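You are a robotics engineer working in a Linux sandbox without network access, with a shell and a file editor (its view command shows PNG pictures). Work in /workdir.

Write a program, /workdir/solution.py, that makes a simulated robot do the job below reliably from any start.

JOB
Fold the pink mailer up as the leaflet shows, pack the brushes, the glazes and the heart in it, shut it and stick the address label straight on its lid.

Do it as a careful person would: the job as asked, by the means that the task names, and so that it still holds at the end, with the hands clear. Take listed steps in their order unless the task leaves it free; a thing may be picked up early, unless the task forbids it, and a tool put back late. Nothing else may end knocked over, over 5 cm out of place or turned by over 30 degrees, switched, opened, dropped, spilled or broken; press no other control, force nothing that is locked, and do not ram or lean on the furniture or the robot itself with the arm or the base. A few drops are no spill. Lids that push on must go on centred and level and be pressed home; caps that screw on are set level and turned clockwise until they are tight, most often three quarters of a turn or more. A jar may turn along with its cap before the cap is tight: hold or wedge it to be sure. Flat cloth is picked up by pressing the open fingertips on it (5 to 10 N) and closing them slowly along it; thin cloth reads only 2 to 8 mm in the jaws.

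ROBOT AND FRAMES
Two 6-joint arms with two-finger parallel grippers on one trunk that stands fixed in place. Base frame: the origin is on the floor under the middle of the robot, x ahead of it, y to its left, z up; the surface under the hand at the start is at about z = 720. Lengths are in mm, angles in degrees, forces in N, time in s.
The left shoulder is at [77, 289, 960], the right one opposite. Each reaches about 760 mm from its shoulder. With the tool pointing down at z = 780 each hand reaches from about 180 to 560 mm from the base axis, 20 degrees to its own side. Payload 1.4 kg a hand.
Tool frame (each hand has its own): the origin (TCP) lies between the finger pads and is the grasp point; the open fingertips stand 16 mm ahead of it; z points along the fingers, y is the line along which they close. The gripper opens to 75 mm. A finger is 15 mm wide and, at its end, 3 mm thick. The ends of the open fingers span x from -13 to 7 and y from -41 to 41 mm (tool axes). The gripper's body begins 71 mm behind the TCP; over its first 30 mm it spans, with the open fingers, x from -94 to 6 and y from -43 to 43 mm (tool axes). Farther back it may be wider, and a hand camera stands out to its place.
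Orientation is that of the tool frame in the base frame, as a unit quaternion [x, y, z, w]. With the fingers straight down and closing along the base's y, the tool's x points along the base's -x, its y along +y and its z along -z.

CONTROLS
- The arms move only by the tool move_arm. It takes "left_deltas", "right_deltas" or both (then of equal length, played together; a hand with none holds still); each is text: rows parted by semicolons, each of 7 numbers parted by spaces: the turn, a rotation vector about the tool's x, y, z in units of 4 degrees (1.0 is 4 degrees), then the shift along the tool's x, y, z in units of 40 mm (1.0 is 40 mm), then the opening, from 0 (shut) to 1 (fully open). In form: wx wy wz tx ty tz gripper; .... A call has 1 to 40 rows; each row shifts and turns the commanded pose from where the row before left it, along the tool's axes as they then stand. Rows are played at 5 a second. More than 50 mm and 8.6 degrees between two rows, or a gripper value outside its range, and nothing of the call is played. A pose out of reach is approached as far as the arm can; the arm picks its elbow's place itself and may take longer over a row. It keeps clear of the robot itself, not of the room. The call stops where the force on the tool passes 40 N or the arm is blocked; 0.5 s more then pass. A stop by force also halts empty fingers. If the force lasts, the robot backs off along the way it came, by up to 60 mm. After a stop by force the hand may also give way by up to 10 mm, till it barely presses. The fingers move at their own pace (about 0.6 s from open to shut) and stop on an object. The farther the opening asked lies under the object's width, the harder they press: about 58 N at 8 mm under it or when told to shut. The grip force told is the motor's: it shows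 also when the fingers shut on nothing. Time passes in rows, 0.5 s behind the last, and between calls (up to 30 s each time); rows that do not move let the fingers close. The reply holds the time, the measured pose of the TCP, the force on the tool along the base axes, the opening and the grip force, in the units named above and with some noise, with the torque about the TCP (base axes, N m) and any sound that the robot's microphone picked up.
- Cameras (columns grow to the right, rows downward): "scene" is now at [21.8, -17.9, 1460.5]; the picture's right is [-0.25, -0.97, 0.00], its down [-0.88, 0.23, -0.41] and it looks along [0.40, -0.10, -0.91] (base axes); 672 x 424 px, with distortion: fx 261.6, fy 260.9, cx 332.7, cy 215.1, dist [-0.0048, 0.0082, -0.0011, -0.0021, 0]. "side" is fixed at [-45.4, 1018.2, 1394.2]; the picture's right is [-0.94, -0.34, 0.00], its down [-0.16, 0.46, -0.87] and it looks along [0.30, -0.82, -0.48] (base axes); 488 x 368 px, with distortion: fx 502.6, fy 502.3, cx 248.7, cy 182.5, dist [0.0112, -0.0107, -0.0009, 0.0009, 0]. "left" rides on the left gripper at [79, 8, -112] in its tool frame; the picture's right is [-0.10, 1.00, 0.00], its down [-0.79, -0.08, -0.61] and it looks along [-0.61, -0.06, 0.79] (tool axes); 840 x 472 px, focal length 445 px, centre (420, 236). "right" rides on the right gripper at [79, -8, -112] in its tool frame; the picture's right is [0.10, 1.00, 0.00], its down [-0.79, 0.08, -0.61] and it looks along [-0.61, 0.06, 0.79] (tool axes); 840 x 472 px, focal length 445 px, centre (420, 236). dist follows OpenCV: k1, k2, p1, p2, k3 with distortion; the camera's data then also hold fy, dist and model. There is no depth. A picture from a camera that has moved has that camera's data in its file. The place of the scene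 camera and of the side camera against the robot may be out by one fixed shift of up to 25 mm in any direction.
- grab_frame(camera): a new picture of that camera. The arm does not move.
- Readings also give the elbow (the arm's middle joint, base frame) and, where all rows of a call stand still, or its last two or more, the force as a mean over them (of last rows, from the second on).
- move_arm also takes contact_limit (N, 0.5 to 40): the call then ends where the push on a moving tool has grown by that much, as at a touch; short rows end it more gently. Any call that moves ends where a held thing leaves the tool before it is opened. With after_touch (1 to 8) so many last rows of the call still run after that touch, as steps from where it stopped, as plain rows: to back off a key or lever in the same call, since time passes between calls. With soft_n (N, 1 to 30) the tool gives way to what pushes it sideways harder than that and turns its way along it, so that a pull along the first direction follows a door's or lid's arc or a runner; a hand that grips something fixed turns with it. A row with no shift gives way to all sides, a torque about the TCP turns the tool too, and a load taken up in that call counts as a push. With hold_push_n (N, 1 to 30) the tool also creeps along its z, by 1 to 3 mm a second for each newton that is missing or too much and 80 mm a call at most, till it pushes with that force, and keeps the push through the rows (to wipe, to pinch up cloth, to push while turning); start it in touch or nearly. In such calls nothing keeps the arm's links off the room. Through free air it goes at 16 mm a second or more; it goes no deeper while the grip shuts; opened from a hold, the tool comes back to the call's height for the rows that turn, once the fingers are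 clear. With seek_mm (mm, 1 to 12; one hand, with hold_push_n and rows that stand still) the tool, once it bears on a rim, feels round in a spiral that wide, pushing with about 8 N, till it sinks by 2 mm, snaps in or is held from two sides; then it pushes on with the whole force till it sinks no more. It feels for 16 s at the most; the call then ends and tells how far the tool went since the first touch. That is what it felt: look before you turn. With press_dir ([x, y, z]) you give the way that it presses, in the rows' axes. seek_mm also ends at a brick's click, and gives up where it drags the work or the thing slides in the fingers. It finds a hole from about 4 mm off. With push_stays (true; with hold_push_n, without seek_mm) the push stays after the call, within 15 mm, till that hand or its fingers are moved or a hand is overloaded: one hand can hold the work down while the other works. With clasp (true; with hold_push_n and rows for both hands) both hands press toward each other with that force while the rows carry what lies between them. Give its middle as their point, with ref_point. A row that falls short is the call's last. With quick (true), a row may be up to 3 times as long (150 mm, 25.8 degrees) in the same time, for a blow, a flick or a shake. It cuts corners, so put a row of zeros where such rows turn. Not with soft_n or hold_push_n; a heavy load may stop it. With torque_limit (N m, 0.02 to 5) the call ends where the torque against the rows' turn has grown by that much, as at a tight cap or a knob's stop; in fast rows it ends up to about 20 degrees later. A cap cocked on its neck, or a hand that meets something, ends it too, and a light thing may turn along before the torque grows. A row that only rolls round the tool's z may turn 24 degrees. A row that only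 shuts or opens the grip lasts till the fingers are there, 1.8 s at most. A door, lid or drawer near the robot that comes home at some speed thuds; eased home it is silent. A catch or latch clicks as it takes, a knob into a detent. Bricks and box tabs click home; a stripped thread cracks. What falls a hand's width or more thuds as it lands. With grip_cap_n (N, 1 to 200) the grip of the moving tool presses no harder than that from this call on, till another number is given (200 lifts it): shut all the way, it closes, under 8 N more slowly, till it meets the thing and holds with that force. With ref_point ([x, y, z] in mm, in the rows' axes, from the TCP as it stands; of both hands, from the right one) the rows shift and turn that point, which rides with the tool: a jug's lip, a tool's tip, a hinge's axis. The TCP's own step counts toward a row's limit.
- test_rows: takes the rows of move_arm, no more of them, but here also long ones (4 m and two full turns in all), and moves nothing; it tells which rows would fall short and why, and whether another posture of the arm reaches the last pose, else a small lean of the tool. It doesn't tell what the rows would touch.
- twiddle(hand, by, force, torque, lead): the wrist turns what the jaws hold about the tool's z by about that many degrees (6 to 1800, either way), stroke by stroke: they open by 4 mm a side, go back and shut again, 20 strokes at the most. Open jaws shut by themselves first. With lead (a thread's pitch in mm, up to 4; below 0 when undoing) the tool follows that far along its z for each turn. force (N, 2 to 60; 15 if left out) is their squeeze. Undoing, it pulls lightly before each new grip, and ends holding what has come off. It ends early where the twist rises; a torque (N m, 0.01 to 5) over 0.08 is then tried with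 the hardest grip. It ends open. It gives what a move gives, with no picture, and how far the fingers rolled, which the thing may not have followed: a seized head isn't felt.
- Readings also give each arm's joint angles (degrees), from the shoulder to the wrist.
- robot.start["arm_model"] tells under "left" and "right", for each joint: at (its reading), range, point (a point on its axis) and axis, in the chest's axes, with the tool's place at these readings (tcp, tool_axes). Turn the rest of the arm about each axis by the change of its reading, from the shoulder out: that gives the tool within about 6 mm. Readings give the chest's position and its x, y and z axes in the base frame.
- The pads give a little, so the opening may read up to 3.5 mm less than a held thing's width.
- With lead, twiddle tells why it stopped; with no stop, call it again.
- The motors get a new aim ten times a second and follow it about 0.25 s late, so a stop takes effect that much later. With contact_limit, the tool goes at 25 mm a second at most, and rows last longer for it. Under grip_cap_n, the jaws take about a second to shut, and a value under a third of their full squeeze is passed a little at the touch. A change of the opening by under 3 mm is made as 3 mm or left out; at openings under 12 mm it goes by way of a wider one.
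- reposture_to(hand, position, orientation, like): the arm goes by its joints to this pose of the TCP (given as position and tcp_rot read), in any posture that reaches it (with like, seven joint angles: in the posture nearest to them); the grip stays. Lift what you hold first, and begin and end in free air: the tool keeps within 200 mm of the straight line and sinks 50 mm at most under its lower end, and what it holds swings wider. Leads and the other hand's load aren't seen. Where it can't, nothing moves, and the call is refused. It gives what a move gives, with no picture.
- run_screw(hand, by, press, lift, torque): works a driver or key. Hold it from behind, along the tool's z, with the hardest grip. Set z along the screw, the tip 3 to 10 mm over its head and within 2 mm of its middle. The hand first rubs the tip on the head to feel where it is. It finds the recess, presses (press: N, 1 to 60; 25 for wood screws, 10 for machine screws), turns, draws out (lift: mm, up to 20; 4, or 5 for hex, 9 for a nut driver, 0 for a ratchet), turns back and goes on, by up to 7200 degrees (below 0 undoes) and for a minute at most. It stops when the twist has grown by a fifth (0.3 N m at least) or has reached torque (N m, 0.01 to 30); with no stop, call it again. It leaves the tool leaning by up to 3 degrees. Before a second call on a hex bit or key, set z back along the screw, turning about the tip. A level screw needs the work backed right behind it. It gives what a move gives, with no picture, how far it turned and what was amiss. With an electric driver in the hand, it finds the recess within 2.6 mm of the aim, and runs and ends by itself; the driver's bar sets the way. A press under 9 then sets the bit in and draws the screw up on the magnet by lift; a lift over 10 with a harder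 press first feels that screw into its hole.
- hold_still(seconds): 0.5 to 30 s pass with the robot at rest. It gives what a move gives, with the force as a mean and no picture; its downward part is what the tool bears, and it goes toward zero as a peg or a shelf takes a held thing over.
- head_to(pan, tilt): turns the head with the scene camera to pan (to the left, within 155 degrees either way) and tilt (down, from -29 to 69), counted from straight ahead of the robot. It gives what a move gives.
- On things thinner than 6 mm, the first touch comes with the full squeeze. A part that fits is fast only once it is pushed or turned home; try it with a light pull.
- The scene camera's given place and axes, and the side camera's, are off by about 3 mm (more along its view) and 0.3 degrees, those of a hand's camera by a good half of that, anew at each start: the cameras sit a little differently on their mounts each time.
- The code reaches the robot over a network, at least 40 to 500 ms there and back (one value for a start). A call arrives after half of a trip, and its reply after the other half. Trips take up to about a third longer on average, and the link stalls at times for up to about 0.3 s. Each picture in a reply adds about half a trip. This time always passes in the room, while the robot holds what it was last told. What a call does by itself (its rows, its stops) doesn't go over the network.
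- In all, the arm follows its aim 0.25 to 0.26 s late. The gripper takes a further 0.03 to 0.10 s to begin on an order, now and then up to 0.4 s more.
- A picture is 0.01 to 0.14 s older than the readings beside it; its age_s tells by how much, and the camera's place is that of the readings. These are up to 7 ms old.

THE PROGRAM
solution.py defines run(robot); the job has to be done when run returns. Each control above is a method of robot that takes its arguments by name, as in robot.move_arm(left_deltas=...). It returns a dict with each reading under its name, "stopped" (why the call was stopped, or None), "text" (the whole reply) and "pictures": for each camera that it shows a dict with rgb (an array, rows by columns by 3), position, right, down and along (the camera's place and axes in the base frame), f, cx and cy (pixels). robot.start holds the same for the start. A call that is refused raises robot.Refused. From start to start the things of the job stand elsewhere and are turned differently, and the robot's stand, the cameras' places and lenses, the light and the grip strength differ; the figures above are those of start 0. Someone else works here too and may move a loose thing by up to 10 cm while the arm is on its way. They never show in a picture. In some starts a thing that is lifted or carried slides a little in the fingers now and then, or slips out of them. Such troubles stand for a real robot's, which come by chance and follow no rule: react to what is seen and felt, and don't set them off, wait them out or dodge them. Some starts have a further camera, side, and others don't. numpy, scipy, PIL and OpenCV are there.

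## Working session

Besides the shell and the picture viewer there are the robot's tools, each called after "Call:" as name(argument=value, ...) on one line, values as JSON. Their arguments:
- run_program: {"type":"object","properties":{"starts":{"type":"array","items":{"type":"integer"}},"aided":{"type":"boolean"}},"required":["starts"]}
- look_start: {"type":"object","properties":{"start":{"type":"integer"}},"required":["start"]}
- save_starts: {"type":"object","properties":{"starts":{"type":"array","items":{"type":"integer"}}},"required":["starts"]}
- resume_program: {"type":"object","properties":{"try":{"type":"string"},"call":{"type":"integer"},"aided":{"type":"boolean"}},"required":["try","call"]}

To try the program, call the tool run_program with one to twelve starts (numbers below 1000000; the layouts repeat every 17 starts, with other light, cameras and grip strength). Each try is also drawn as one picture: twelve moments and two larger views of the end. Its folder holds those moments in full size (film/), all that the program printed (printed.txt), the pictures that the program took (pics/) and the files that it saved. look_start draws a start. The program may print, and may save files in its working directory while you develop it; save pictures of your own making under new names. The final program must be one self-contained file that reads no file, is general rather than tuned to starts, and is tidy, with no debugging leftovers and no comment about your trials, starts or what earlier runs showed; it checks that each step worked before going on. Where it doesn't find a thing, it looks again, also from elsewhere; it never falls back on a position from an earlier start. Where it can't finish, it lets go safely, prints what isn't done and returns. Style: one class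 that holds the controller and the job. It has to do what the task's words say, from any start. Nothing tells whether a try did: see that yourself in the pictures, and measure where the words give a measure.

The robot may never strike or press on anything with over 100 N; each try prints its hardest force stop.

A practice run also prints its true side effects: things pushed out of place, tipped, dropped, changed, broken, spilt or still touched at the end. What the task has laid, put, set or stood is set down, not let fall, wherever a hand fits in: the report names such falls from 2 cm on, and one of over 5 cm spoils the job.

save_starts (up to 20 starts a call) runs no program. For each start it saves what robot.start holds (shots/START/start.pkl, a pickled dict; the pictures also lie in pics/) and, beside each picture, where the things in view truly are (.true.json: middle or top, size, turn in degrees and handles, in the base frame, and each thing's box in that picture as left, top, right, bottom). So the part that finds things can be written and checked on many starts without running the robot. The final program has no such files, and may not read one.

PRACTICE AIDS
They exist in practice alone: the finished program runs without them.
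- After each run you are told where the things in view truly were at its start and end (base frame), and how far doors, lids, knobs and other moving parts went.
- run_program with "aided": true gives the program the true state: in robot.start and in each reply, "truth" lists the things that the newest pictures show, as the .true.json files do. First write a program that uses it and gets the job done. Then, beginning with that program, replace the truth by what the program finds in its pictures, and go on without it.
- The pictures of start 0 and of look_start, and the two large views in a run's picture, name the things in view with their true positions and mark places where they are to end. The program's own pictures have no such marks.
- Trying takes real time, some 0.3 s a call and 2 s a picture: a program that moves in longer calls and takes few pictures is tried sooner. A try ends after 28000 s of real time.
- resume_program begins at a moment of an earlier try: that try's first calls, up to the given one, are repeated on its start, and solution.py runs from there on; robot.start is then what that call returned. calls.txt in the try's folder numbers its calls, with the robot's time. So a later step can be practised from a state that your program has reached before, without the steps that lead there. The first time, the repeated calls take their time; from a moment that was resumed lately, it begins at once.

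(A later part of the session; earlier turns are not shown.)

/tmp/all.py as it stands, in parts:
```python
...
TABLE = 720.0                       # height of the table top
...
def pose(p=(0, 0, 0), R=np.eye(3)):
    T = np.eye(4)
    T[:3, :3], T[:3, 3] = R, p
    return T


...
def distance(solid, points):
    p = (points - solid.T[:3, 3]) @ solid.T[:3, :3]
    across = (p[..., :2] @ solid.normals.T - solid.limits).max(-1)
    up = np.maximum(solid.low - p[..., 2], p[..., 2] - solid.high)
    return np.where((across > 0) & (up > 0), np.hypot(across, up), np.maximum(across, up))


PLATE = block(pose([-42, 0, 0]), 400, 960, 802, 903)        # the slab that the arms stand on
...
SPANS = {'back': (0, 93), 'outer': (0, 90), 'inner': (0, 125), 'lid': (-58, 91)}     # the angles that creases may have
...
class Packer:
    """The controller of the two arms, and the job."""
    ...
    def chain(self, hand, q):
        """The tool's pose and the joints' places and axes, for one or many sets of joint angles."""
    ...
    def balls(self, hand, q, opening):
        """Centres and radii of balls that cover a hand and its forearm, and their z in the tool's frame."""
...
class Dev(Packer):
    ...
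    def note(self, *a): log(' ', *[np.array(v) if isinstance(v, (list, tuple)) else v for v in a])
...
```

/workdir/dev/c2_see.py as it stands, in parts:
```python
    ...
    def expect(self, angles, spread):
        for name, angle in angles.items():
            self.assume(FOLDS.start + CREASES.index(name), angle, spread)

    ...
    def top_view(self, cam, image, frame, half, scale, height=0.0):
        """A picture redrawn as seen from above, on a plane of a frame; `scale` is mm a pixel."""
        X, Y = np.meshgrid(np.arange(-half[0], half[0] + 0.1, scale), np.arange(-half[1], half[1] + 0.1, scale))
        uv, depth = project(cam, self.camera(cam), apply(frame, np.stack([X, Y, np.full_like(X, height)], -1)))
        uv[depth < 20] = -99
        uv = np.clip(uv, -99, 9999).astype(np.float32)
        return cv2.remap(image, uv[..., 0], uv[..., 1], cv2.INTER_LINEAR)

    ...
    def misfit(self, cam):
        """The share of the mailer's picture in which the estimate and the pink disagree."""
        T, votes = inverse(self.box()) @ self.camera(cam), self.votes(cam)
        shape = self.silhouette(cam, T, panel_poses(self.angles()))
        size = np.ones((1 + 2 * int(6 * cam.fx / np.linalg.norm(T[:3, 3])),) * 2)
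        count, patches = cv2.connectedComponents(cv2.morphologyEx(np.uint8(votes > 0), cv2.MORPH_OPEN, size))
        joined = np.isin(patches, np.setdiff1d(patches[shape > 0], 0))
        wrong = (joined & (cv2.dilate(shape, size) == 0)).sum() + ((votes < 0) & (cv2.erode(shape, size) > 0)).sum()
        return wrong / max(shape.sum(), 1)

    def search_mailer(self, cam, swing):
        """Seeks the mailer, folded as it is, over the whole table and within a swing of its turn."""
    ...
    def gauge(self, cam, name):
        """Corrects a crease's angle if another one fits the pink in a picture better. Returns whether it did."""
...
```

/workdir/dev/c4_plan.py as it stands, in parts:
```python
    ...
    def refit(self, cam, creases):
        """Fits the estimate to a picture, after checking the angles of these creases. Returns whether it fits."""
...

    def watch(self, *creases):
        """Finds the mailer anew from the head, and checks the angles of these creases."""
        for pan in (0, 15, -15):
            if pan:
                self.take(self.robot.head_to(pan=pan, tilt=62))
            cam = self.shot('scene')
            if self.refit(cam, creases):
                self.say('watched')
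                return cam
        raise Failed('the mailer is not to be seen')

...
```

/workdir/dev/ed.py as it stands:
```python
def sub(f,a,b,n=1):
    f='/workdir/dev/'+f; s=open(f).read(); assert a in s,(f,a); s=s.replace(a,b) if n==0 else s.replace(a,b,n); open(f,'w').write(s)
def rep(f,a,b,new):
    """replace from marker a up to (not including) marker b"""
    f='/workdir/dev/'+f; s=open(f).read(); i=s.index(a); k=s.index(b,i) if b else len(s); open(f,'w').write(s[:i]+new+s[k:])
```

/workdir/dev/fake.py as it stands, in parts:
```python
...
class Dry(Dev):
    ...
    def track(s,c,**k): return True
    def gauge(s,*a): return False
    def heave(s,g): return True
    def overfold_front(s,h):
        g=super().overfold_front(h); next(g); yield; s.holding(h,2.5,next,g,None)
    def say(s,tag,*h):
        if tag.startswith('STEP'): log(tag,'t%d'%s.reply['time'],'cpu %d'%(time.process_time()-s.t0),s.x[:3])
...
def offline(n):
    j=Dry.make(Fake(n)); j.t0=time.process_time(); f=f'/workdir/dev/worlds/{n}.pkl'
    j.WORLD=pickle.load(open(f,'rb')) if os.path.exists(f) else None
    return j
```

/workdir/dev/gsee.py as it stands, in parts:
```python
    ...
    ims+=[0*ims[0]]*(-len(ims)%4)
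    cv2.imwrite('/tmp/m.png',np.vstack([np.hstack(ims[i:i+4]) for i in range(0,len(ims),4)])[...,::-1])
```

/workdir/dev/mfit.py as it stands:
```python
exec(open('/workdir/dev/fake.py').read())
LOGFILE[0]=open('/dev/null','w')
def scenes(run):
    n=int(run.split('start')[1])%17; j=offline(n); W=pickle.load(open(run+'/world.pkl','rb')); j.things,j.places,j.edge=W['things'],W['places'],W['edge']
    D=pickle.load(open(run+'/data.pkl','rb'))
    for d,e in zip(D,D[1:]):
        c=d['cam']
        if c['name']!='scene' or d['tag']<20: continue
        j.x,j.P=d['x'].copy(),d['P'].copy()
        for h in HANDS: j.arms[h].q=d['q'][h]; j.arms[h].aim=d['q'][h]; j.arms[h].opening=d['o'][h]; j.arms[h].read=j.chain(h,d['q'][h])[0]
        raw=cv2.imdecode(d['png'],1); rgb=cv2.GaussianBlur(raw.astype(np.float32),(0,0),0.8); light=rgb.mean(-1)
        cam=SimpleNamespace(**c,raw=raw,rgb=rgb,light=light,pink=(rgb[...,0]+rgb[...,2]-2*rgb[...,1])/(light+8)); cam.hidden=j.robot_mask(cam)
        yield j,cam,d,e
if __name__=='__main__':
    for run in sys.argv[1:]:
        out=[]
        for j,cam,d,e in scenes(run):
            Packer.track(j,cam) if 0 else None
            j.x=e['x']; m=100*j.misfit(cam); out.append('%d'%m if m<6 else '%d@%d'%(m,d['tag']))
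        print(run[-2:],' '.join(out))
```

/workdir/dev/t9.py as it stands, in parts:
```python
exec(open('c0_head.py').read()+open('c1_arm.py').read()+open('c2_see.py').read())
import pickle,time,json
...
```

```bash
cd /workdir/dev; cat > /tmp/p8.py <<'EOF'
from ed import *
sub('c2_see.py',"""        wrong = (joined & (cv2.dilate(shape, size) == 0)).sum() + ((votes < 0) & (cv2.erode(shape, size) > 0)).sum()
        return wrong / max(shape.sum(), 1)
""","""        stray, missing = (joined & (cv2.dilate(shape, size) == 0)).sum(), ((votes < 0) & (cv2.erode(shape, size) > 0)).sum()
        return (stray + missing * (0.4 if self.stowed else 1)) / max(shape.sum(), 1)
""")
sub('c2_see.py',"count, patches = cv2.connectedComponents(cv2.morphologyEx(np.uint8(votes > 0), cv2.MORPH_OPEN, size))","patches = cv2.connectedComponents(cv2.morphologyEx(np.uint8(votes > 0), cv2.MORPH_OPEN, size))[1]")
sub('c4_plan.py',"""    def watch(self, *creases):""","""    def rethink(self, cam, creases):
        \"\"\"Seeks the mailer anew, at any turn and with any angle of its large panels. Returns whether the best fit will do.\"\"\"
        x, P = self.x, self.P
        fits = [(self.misfit(cam) - 0.04, x, P)]
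        guesses = [{name: angle} for name in ('back', 'lid') if name in creases for angle in np.linspace(*SPANS[name], 7)]
        for guess in ({}, *guesses):
            self.x, self.P = x.copy(), P.copy()
            self.expect(guess, 10)
            if self.search_mailer(cam, 45 if guess else 180) and self.refit(cam, creases):
                fits.append((self.misfit(cam), self.x, self.P))
        misfit, self.x, self.P = min(fits, key=lambda fit: fit[0])
        self.note('rethought', ['%.2f' % fit[0] for fit in fits])
        return misfit < 0.25

    def watch(self, *creases):""")
sub('c4_plan.py',"            if self.refit(cam, creases):\n                self.say('watched')","            if (self.refit(cam, creases) and self.misfit(cam) < 0.15) or self.rethink(cam, creases):\n                self.say('watched')")
sub('fake.py',"    def gauge(s,*a): return False\n","    def gauge(s,*a): return False\n    def misfit(s,c): return 0 if c is None else Packer.misfit(s,c)\n")
EOF
PYTHONPATH=. python3 /tmp/p8.py; cd ..; grep -h -B4 "out of reach move" runs/077_start*/log.txt | grep -v "track\|TROUBLE" | cut -c1-215
```

```text
#41 t117 pried l miss[ 1.3 -1.  -5.6] F[1 0 0] o75 | 
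  !46 ["right hand out of reach, approached as far as the arm can: row 4 (row 4: the arm would meet the robot's body; short by 13.0 mm and 3.0 degrees)"]
   q [16.3, 59.5, 0.0, 73.5, 36.7, 53.6, 20.3] [25.6, 22.3, 0.0, 158.9, -34.1, 73.9, -23.6] 0.0 59.9
--
  rehearsed back ear left [ 334.1  -97.1 -107.2] 1.39 False
  !59 ["right hand out of reach, approached as far as the arm can: row 4 (row 4: the arm would meet the robot's body; short by 5.0 mm and 1.0 degrees)"]
   q [15.1, 66.1, 0.0, 68.7, 38.2, 37.5, 6.4] [25.9, 23.1, 0.0, 154.1, -29.2, 78.8, -17.9] 0.0 59.9
--
#80 t203 pried r miss[-1.7  2.4  0. ] F[ 0  0 -1] o75 | 
  !85 ["left hand out of reach, approached as far as the arm can: row 5 (row 5: the arm would meet the robot's body; short by 9.0 mm and 2.0 degrees)"]
   q [48.2, 29.9, 0.0, 133.3, -12.5, 92.4, -0.5] [0.5, 48.7, 0.0, 97.7, 30.3, 52.4, 15.9] 60.4 0.0
--
#268 t749 rolled l miss[ 3.3  2.6 -1.2] F[-9 -2 25] o58 | li37
#269 t751 rolled l miss[ 5.2  2.1 -4.2] F[-10  -4  26] o56 | box[333, 10, 722] y-74 t0 li59
  !270 ['stopped (left hand): the arm was blocked; the commanded pose is now the measured one']
  !271 ['left hand out of reach, approached as far as the arm can: row 4 (row 4: joint 4 at its end (1 is at the shoulder); short by 17.0 mm and 4.0 degrees)']
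--
#364 t942 pinched l miss[ 1.1 -0.9  1. ] F[-2 -2  0] o2 | box[337, -16, 721] y-74 t0 B24 rt-2 ri2
  !365 ["left hand out of reach, approached as far as the arm can: row 16 (row 16: the arm would meet the robot's body; short by 5.0 mm and 2.0 degrees)"]
   q [52.6, 27.7, 0.0, 127.9, 8.1, 128.8, 61.2] [19.6, 30.1, 0.0, 133.8, -5.9, 79.9, -16.2] 2.0 59.6
--
#41 t129 pried l miss[1.2 1.3 0.7] F[ 0  0 -1] o74 | 
  !46 ["right hand out of reach, approached as far as the arm can: row 3 (row 3: the arm would meet the robot's body; short by 8.0 mm and 2.0 degrees)"]
   q [0.5, 32.3, 0.0, 124.6, 25.2, 58.0, 2.2] [46.0, 48.8, 0.0, 103.1, 39.2, 70.9, 48.8] 0.0 60.0
--
#303 t925 rolled l miss[ 0.3  4.4 -2.1] F[-9  0 26] o64 | li4
#304 t928 rolled l miss[ 3.1  4.5 -3.6] F[-10  -2  24] o63 | lt6 li19
#305 t931 rolled l miss[ 5.6  3.5 -7.2] F[-10  -2  24] o61 | box[347, -44, 722] y-57 t0 lt2 li45
  !307 ['left hand out of reach, approached as far as the arm can: row 2 (row 2: joint 4 at its end (1 is at the shoulder); short by 10.0 mm and 2.0 degrees)']
--
#188 t518 swing 130 l miss[ 1.5  0.7 -1.8] F[-2 -2  0] o2 | box[406, -38, 721] y-83 t0 F83 lfe128
#189 t520 swing 162 l miss[ 1.6  0.7 -2.9] F[ 2 -1  0] o2 | box[406, -37, 722] y-83 t0 F84 lfe161
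  !191 ['left hand out of reach, approached as far as the arm can: row 1 (row 1: the arm would meet the other arm; short by 4.0 mm and 4.0 degrees)']
   q [49.8, 61.4, 0.0, 62.3, 65.0, 97.0, -13.3] [16.7, 50.8, 0.0, 89.9, 40.1, 89.6, 12.9] 2.2 60.2
```

```bash
cd /workdir/dev; cat > /tmp/q1.py <<'EOF'
exec(open('/workdir/dev/fake.py').read())
j=offline(8)
for h,q,o in (('right',[25.6,22.3,158.9,-34.1,73.9,-23.6],60),('right',[25.9,23.1,154.1,-29.2,78.8,-17.9],60),('left',[48.2,29.9,133.3,-12.5,92.4,-0.5],60),('left',[52.6,27.7,127.9,8.1,128.8,61.2],2),('right',[46.0,48.8,103.1,39.2,70.9,48.8],60)):
    q=np.array(q); c,r,z=j.balls(h,q,o); d=distance(PLATE,c)-r; k=np.argsort(d)[:3]; T,p,_=j.chain(h,q)
    print(h,'tcp',T[:3,3],'z',T[:3,2],'x',T[:3,0],'elbow',p[2],'wrist',p[3])
    for i in k: print('    ',i,len(r),c[i],r[i],z[i],'%.1f'%d[i])
EOF
python3 /tmp/q1.py; cd ..; grep -B14 -A3 "!270" runs/077_start36/log.txt | cut -c1-150
```

```text
right tcp [ 291.6 -156.7  735.9] z [ 0.4  0.5 -0.8] x [-0.5 -0.7 -0.6] elbow [ 168.3 -248.2 1204.4] wrist [ 217.8 -224.4  958.2]
     143 152 [ 212.9 -264.3  789.4] 26.0 -122.0 30.3
     146 152 [ 217.8 -224.4  958.2] 42.0 -200.0 39.4
     142 152 [ 226.5 -245.5  810.1] 18.0 -125.0 50.5
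right tcp [ 309.9 -157.5  735.7] z [ 0.4  0.4 -0.8] x [-0.6 -0.6 -0.6] elbow [ 171.1 -246.1 1203. ] wrist [ 235.8 -214.7  961.2]
     143 152 [ 220.2 -252.9  795. ] 26.0 -122.0 36.6
     146 152 [ 235.8 -214.7  961.2] 42.0 -200.0 55.2
     142 152 [ 236.6 -235.2  814.7] 18.0 -125.0 60.6
left tcp [304.6  37.2 741. ] z [ 0.4 -0.3 -0.9] x [-0.6  0.7 -0.5] elbow [ 161.   186.9 1189.1] wrist [246.4  91.3 971.9]
     143 152 [217.3 128.2 810.1] 26.0 -122.0 33.3
     142 152 [234.1 108.8 827.9] 18.0 -125.0 58.1
     146 152 [246.4  91.3 971.9] 42.0 -200.0 70.1
left tcp [326.6  73.2 771.2] z [ 0.6  0.2 -0.7] x [-0.7 -0.2 -0.7] elbow [ 146.6  186.5 1194. ] wrist [241.2  62.7 995.6]
     143 152 [194.2  35.  812.1] 26.0 -122.0 10.2
     142 152 [214.9  39.7 834.9] 18.0 -125.0 38.9
     144 152 [253.8  46.3 924.7] 36.0 -200.0 62.2
right tcp [217.9 -13.1 735.6] z [-0.4  0.1 -0.9] x [-0.9  0.1  0.4] elbow [ 211.8 -142.8 1134.1] wrist [328.8 -21.7 946.3]
     143 152 [191.5 -20.1 876.7] 26.0 -122.0 7.5
     142 152 [221.3 -22.3 868.1] 18.0 -125.0 45.3
     101 152 [223.2 -67.8 777.4] 0.0 -46.0 69.7
  !249 ['stopped in row 8 (left hand): the arm was blocked; the commanded pose is now the measured one']
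  TROUBLE bending the inner by 9 degrees an arm was stopped: stopped in row 8 (left hand): the arm was blocked; the commanded pose is now the measured
  realign left [  4.6   2.6 -11.9]
  track scene 513 1.00 moved [ 0.7 -3.2  0.2]
  gauge left inner expected 0 likely [ 0. 36.] range 939
  gauge right inner expected 0 likely [ 0. 48.] range 748
#256 t725 watched | box[333, 11, 722] y-74 t0 F83 lfe94 lbe98 rfe94 rbe98 li18 | off [ 6.8 -2.8 -0.9] F-8 li-18 
#256 t725 STEP bending the inner by 9 degrees | box[333, 11, 722] y-74 t0 F83 lfe94 lbe98 rfe94 rbe98 li18 | off [ 6.8 -2.8 -0.9] F-8 li-18 
  rehearsed side left [339.8   8.2 -74.9] 1.04 False
  track left 69 0.54 moved [-0.5  0.2  0.1]
#266 t742 shut l miss[0.  1.6 1.2] F[-8  1 26] o60 | box[333, 10, 722] y-74 t0 li14
#267 t746 rolled l miss[ 0.2  2.3 -0.2] F[-10  -2  27] o58 | box[333, 10, 722] y-75 t0 li16
#268 t749 rolled l miss[ 3.3  2.6 -1.2] F[-9 -2 25] o58 | li37
#269 t751 rolled l miss[ 5.2  2.1 -4.2] F[-10  -4  26] o56 | box[333, 10, 722] y-74 t0 li59
  !270 ['stopped (left hand): the arm was blocked; the commanded pose is now the measured one']
  !271 ['left hand out of reach, approached as far as the arm can: row 4 (row 4: joint 4 at its end (1 is at the shoulder); short by 17.0 mm and 4.0 d
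  TROUBLE bending the inner by 9 degrees an arm was stopped: out of reach move:888 play:881 drive:851 <genexpr>:851 send:865
  track scene 518 0.99 moved [-0.7  0.4  0.2]
```

```bash
cd /workdir; grep -v "track\|gauge" runs/077_start43/log.txt | cut -c1-150 | sed -n '1,16p'; grep -A30 "MARK bending_the_back" runs/077_start43/log.txt | cut -c1-80 | head -31; grep -B3 -A3 "no place" runs/077_start40/log.txt | cut -c1-150
```

```text
  searched 0.921710193157196 [ 470.  -55. -111.]
#4 t3 watched | box[439, -50, 721] y-110 t0 | off [16.  -3.1 -0.3]  
#24 t63 watched | box[439, -50, 721] y-110 t0 | off [-2.1  0.1 -0.2]  
  found leaflet 0.93 [763.9 -89.3 720. ]
  found feeder 0.93 [ 470.1 -466.3  795. ]
  found glazes 0.76 [485.4 388.2 748. ]
  seek scene brushes 0.00 False
  seek scene heart 0.94 [  3.5  12.2 -10.5]
#24 t63 surveyed | box[439, -50, 721] y-110 t0 | off [-2.1  0.1 -0.2]  
MARK cal call 24 time 63 cpu 7
ERR brushes [-2.6 -5.3  0.   6.2]
ERR glazes [-0.4 -0.6  0.   1.2]
ERR heart [-2.8 -1.8  0.  -0.3]
ERR board [ 1.4 -1.3  0.   0.2]
ERR label [-1.   0.8 -1.  -0.3]
edge 450 leaflet [763.9 -89.3 720. ] {'left': np.float64(735.0), 'right': np.float64(-735.0)}
MARK bending_the_back_ear_by_80_degrees call 111 time 283 cpu 40
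  rehearsed front left [ 440.7  -46.4 -110.7] -9.00 False
  rehearsed front right [ 440.7  -46.4 -110.7] -9.00 False
  TROUBLE bending the front by 38 degrees there is no place on the table that le
  track scene 440 1.00 moved [0.1 0.2 0.1]
  gauge front expected -0 likely [0. 8.] range 2756
#116 t296 watched | box[443, -46, 721] y-111 t0 lbe99 rbe99 | off [-2.2 -0.2  0.
#116 t296 STEP bending the front by 38 degrees | box[443, -46, 721] y-111 t0 lbe
  rehearsed front left [ 440.8  -46.2 -110.6] -9.00 False
  rehearsed front right [ 440.8  -46.2 -110.6] -9.00 False
  TROUBLE bending the front by 38 degrees there is no place on the table that le
  track scene 441 1.00 moved [-0.  0.  0.]
  gauge front expected -0 likely [0. 8.] range 2756
#121 t308 watched | box[443, -46, 721] y-111 t0 lbe99 rbe99 | off [-2.2 -0.2  0.
#121 t308 STEP bending the front by 38 degrees | box[443, -46, 721] y-111 t0 lbe
  rehearsed front left [ 440.8  -46.2 -110.6] -9.00 False
  rehearsed front right [ 440.8  -46.2 -110.6] -9.00 False
  TROUBLE bending the front by 38 degrees there is no place on the table that le
  track scene 441 1.00 moved [ 0.1 -0.  -0. ]
  gauge front expected -0 likely [0. 8.] range 2758
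#126 t319 watched | box[443, -46, 721] y-111 t0 lbe99 rbe99 | off [-2.1 -0.2  0.
#126 t319 STEP bending the front by 38 degrees | box[443, -46, 721] y-111 t0 lbe
  rehearsed front left [ 440.9  -46.2 -110.6] -9.00 False
  rehearsed front right [ 440.9  -46.2 -110.6] -9.00 False
  TROUBLE bending the front by 38 degrees there is no place on the table that le
  track scene 439 1.00 moved [ 0.  -0.  -0.1]
  gauge front expected -0 likely [0. 8.] range 2761
#131 t331 watched | box[443, -46, 721] y-111 t0 lbe99 rbe99 | off [-2.1 -0.3  0.
#131 t331 STEP bending the front by 38 degrees | box[443, -46, 721] y-111 t0 lbe
  rehearsed front left [ 440.9  -46.3 -110.7] -9.00 False
  rehearsed front right [ 440.9  -46.3 -110.7] -9.00 False
#48 t136 STEP bending the back ear by 80 degrees | box[401, -141, 722] y-160 t0 rbe25 | off [1.4 0.1 0.5] rbe-5 
  rehearsed back ear left [ 402.4 -140.9 -159.5] -9.00 False
  rehearsed back ear right [ 402.4 -140.9 -159.5] -9.00 False
  TROUBLE bending the back ear by 80 degrees there is no place on the table that leaves room for the hands until_done:2281 perform:1218
  track scene 349 1.00 moved [0.1 0.2 0. ]
  gauge left back ear expected -0 likely [ 0. 12.] range 172
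  gauge right back ear expected 21 likely [12. 40.] range 266
```

```bash
cd /workdir/dev; cat > edge.py <<'EOF'
exec(open('/workdir/dev/mfit.py').read().split("if __name__")[0].replace("d['tag']<20","not 15<d['tag']<34"))
ims=[]
for run in sys.argv[1:]:
    for j,cam,d,e in scenes(run):
        j.x=e['x']
        view=j.top_view(cam,cam.rgb*(1-cam.hidden[...,None]),pose([550,0,TABLE]),(350,900),5.0)
        light=view.mean(-1); green=(view[...,1]-view[...,0])/(light+8); ok=(light>50)&(np.abs(np.arange(-900,901,5))<450)[:,None]
        print(run[-6:],'edge',j.edge,'green pct',np.percentile(green[ok][:],[5,25,50,75,90]).round(2).tolist(),'near',np.percentile(green[:,:20][ok[:,:20]],[10,50,90]).round(2).tolist())
        ims.append(np.uint8(view.transpose(1,0,2)[::-1,::-1])); break
ims+=[0*ims[0]]*(-len(ims)%3)
cv2.imwrite('/tmp/m.png',np.vstack([np.hstack(ims[i:i+3]) for i in range(0,len(ims),3)])[...,::-1])
EOF
python3 edge.py ../runs/077_start* ../runs/074_start3[04]
```

```text
tart29 edge 240 green pct [-0.4, -0.35, 0.03, 0.05, 0.05] near [-0.48, -0.36, 0.05]
tart31 edge 235 green pct [-0.28, -0.25, 0.12, 0.13, 0.13] near [-0.36, 0.03, 0.13]
tart32 edge 235 green pct [-0.38, -0.32, 0.05, 0.06, 0.07] near [-0.45, 0.01, 0.07]
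tart33 edge 285 green pct [-0.4, -0.31, 0.07, 0.09, 0.1] near [-0.45, -0.37, 0.08]
tart35 edge 340 green pct [-0.37, -0.26, 0.05, 0.13, 0.14] near [-0.42, -0.35, -0.3]
tart36 edge 5 green pct [-0.36, -0.29, 0.04, 0.06, 0.06] near [-0.36, 0.04, 0.06]
tart37 edge 210 green pct [-0.36, -0.25, 0.05, 0.06, 0.07] near [-0.36, -0.3, 0.07]
tart38 edge 5 green pct [-0.38, -0.13, 0.04, 0.05, 0.06] near [-0.4, -0.33, 0.06]
tart39 edge 335 green pct [-0.44, -0.32, -0.02, 0.07, 0.08] near [-0.49, -0.42, -0.36]
tart40 edge 5 green pct [-0.31, -0.25, 0.08, 0.1, 0.1] near [-0.32, 0.08, 0.1]
tart41 edge 230 green pct [-0.28, -0.22, 0.13, 0.14, 0.15] near [-0.29, -0.15, 0.15]
tart43 edge 450 green pct [-0.55, -0.44, -0.06, -0.02, -0.02] near [-0.61, -0.53, -0.04]
tart30 edge 5 green pct [-0.29, -0.24, 0.09, 0.12, 0.12] near [-0.3, 0.09, 0.12]Traceback (most recent call last):
  File "/workdir/dev/edge.py", line 4, in <module>
    for j,cam,d,e in scenes(run):
                     ~~~~~~^^^^^
  File "<string>", line 4, in scenes
FileNotFoundError: [Errno 2] No such file or directory: '../runs/074_start34/world.pkl'
```

View /tmp/m.png

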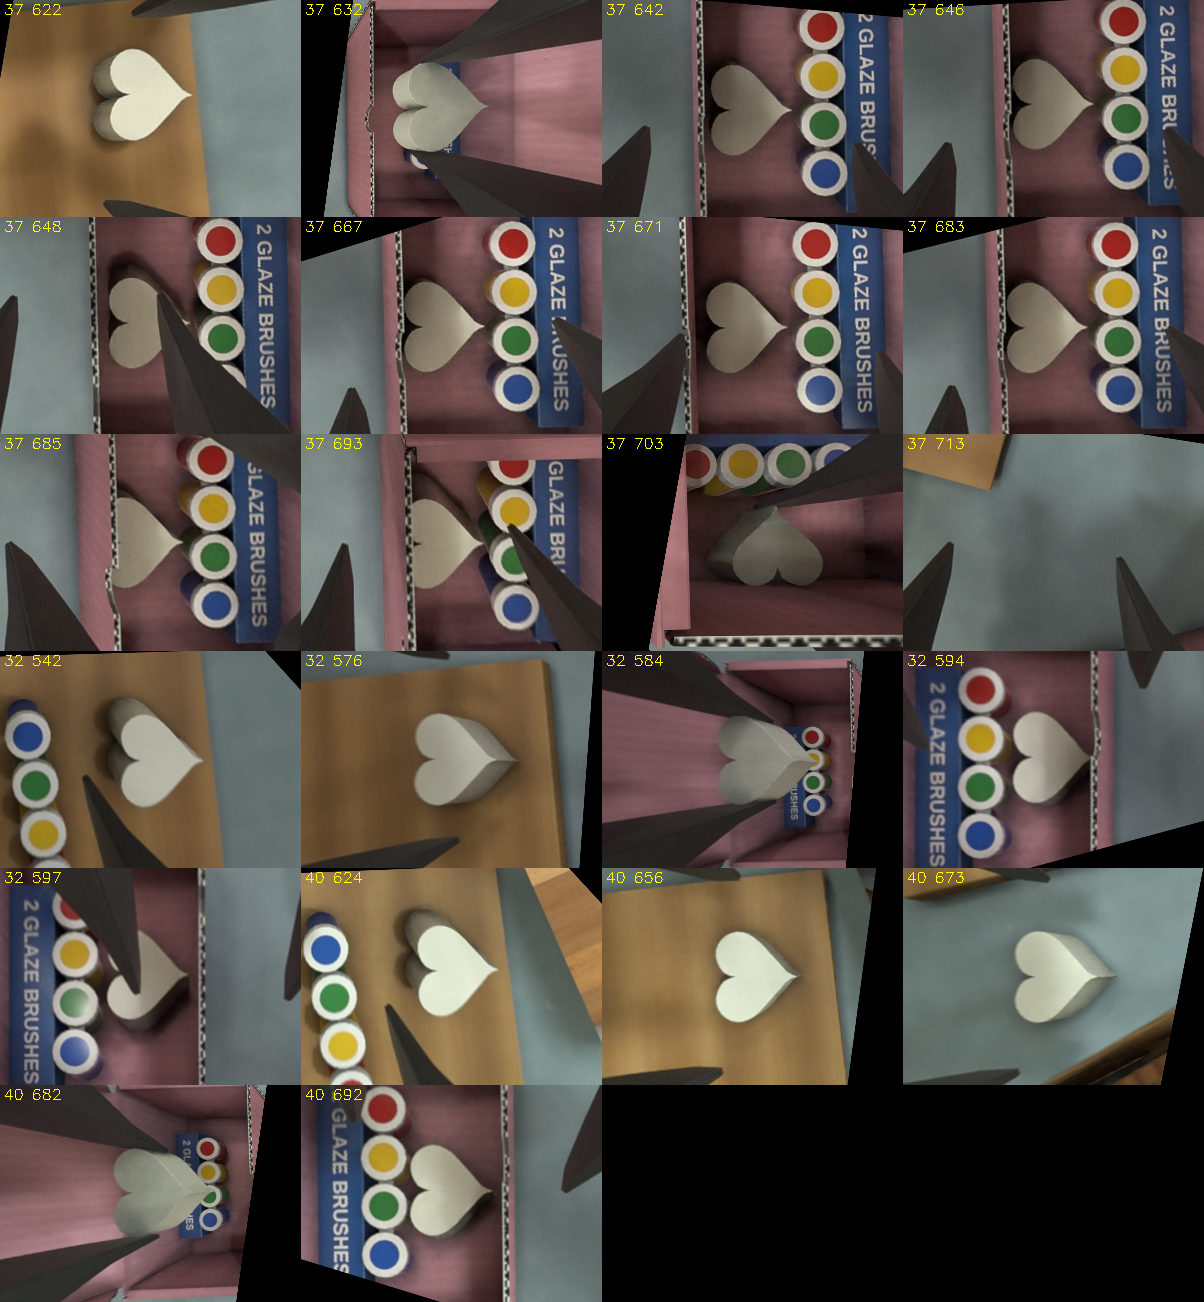

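```bash
cd /workdir; wc -l dev/c*.py; grep -n "green" dev/c2_see.py
```

```text
   328 dev/c0_head.py
   133 dev/c1_arm.py
   363 dev/c2_see.py
   113 dev/c3_move.py
   340 dev/c4_plan.py
   574 dev/c5_fold.py
   113 dev/c6_lid.py
   182 dev/c7_pack.py
   161 dev/c8_label.py
   122 dev/c9_job.py
  2429 total
312:        green = (view[..., 1] - view[..., 0]) / (light + 8)
313:        table, wood = (green > 0) & (light > 60), (green < -0.1) & (view[..., 2] < 0.9 * view[..., 1])
```

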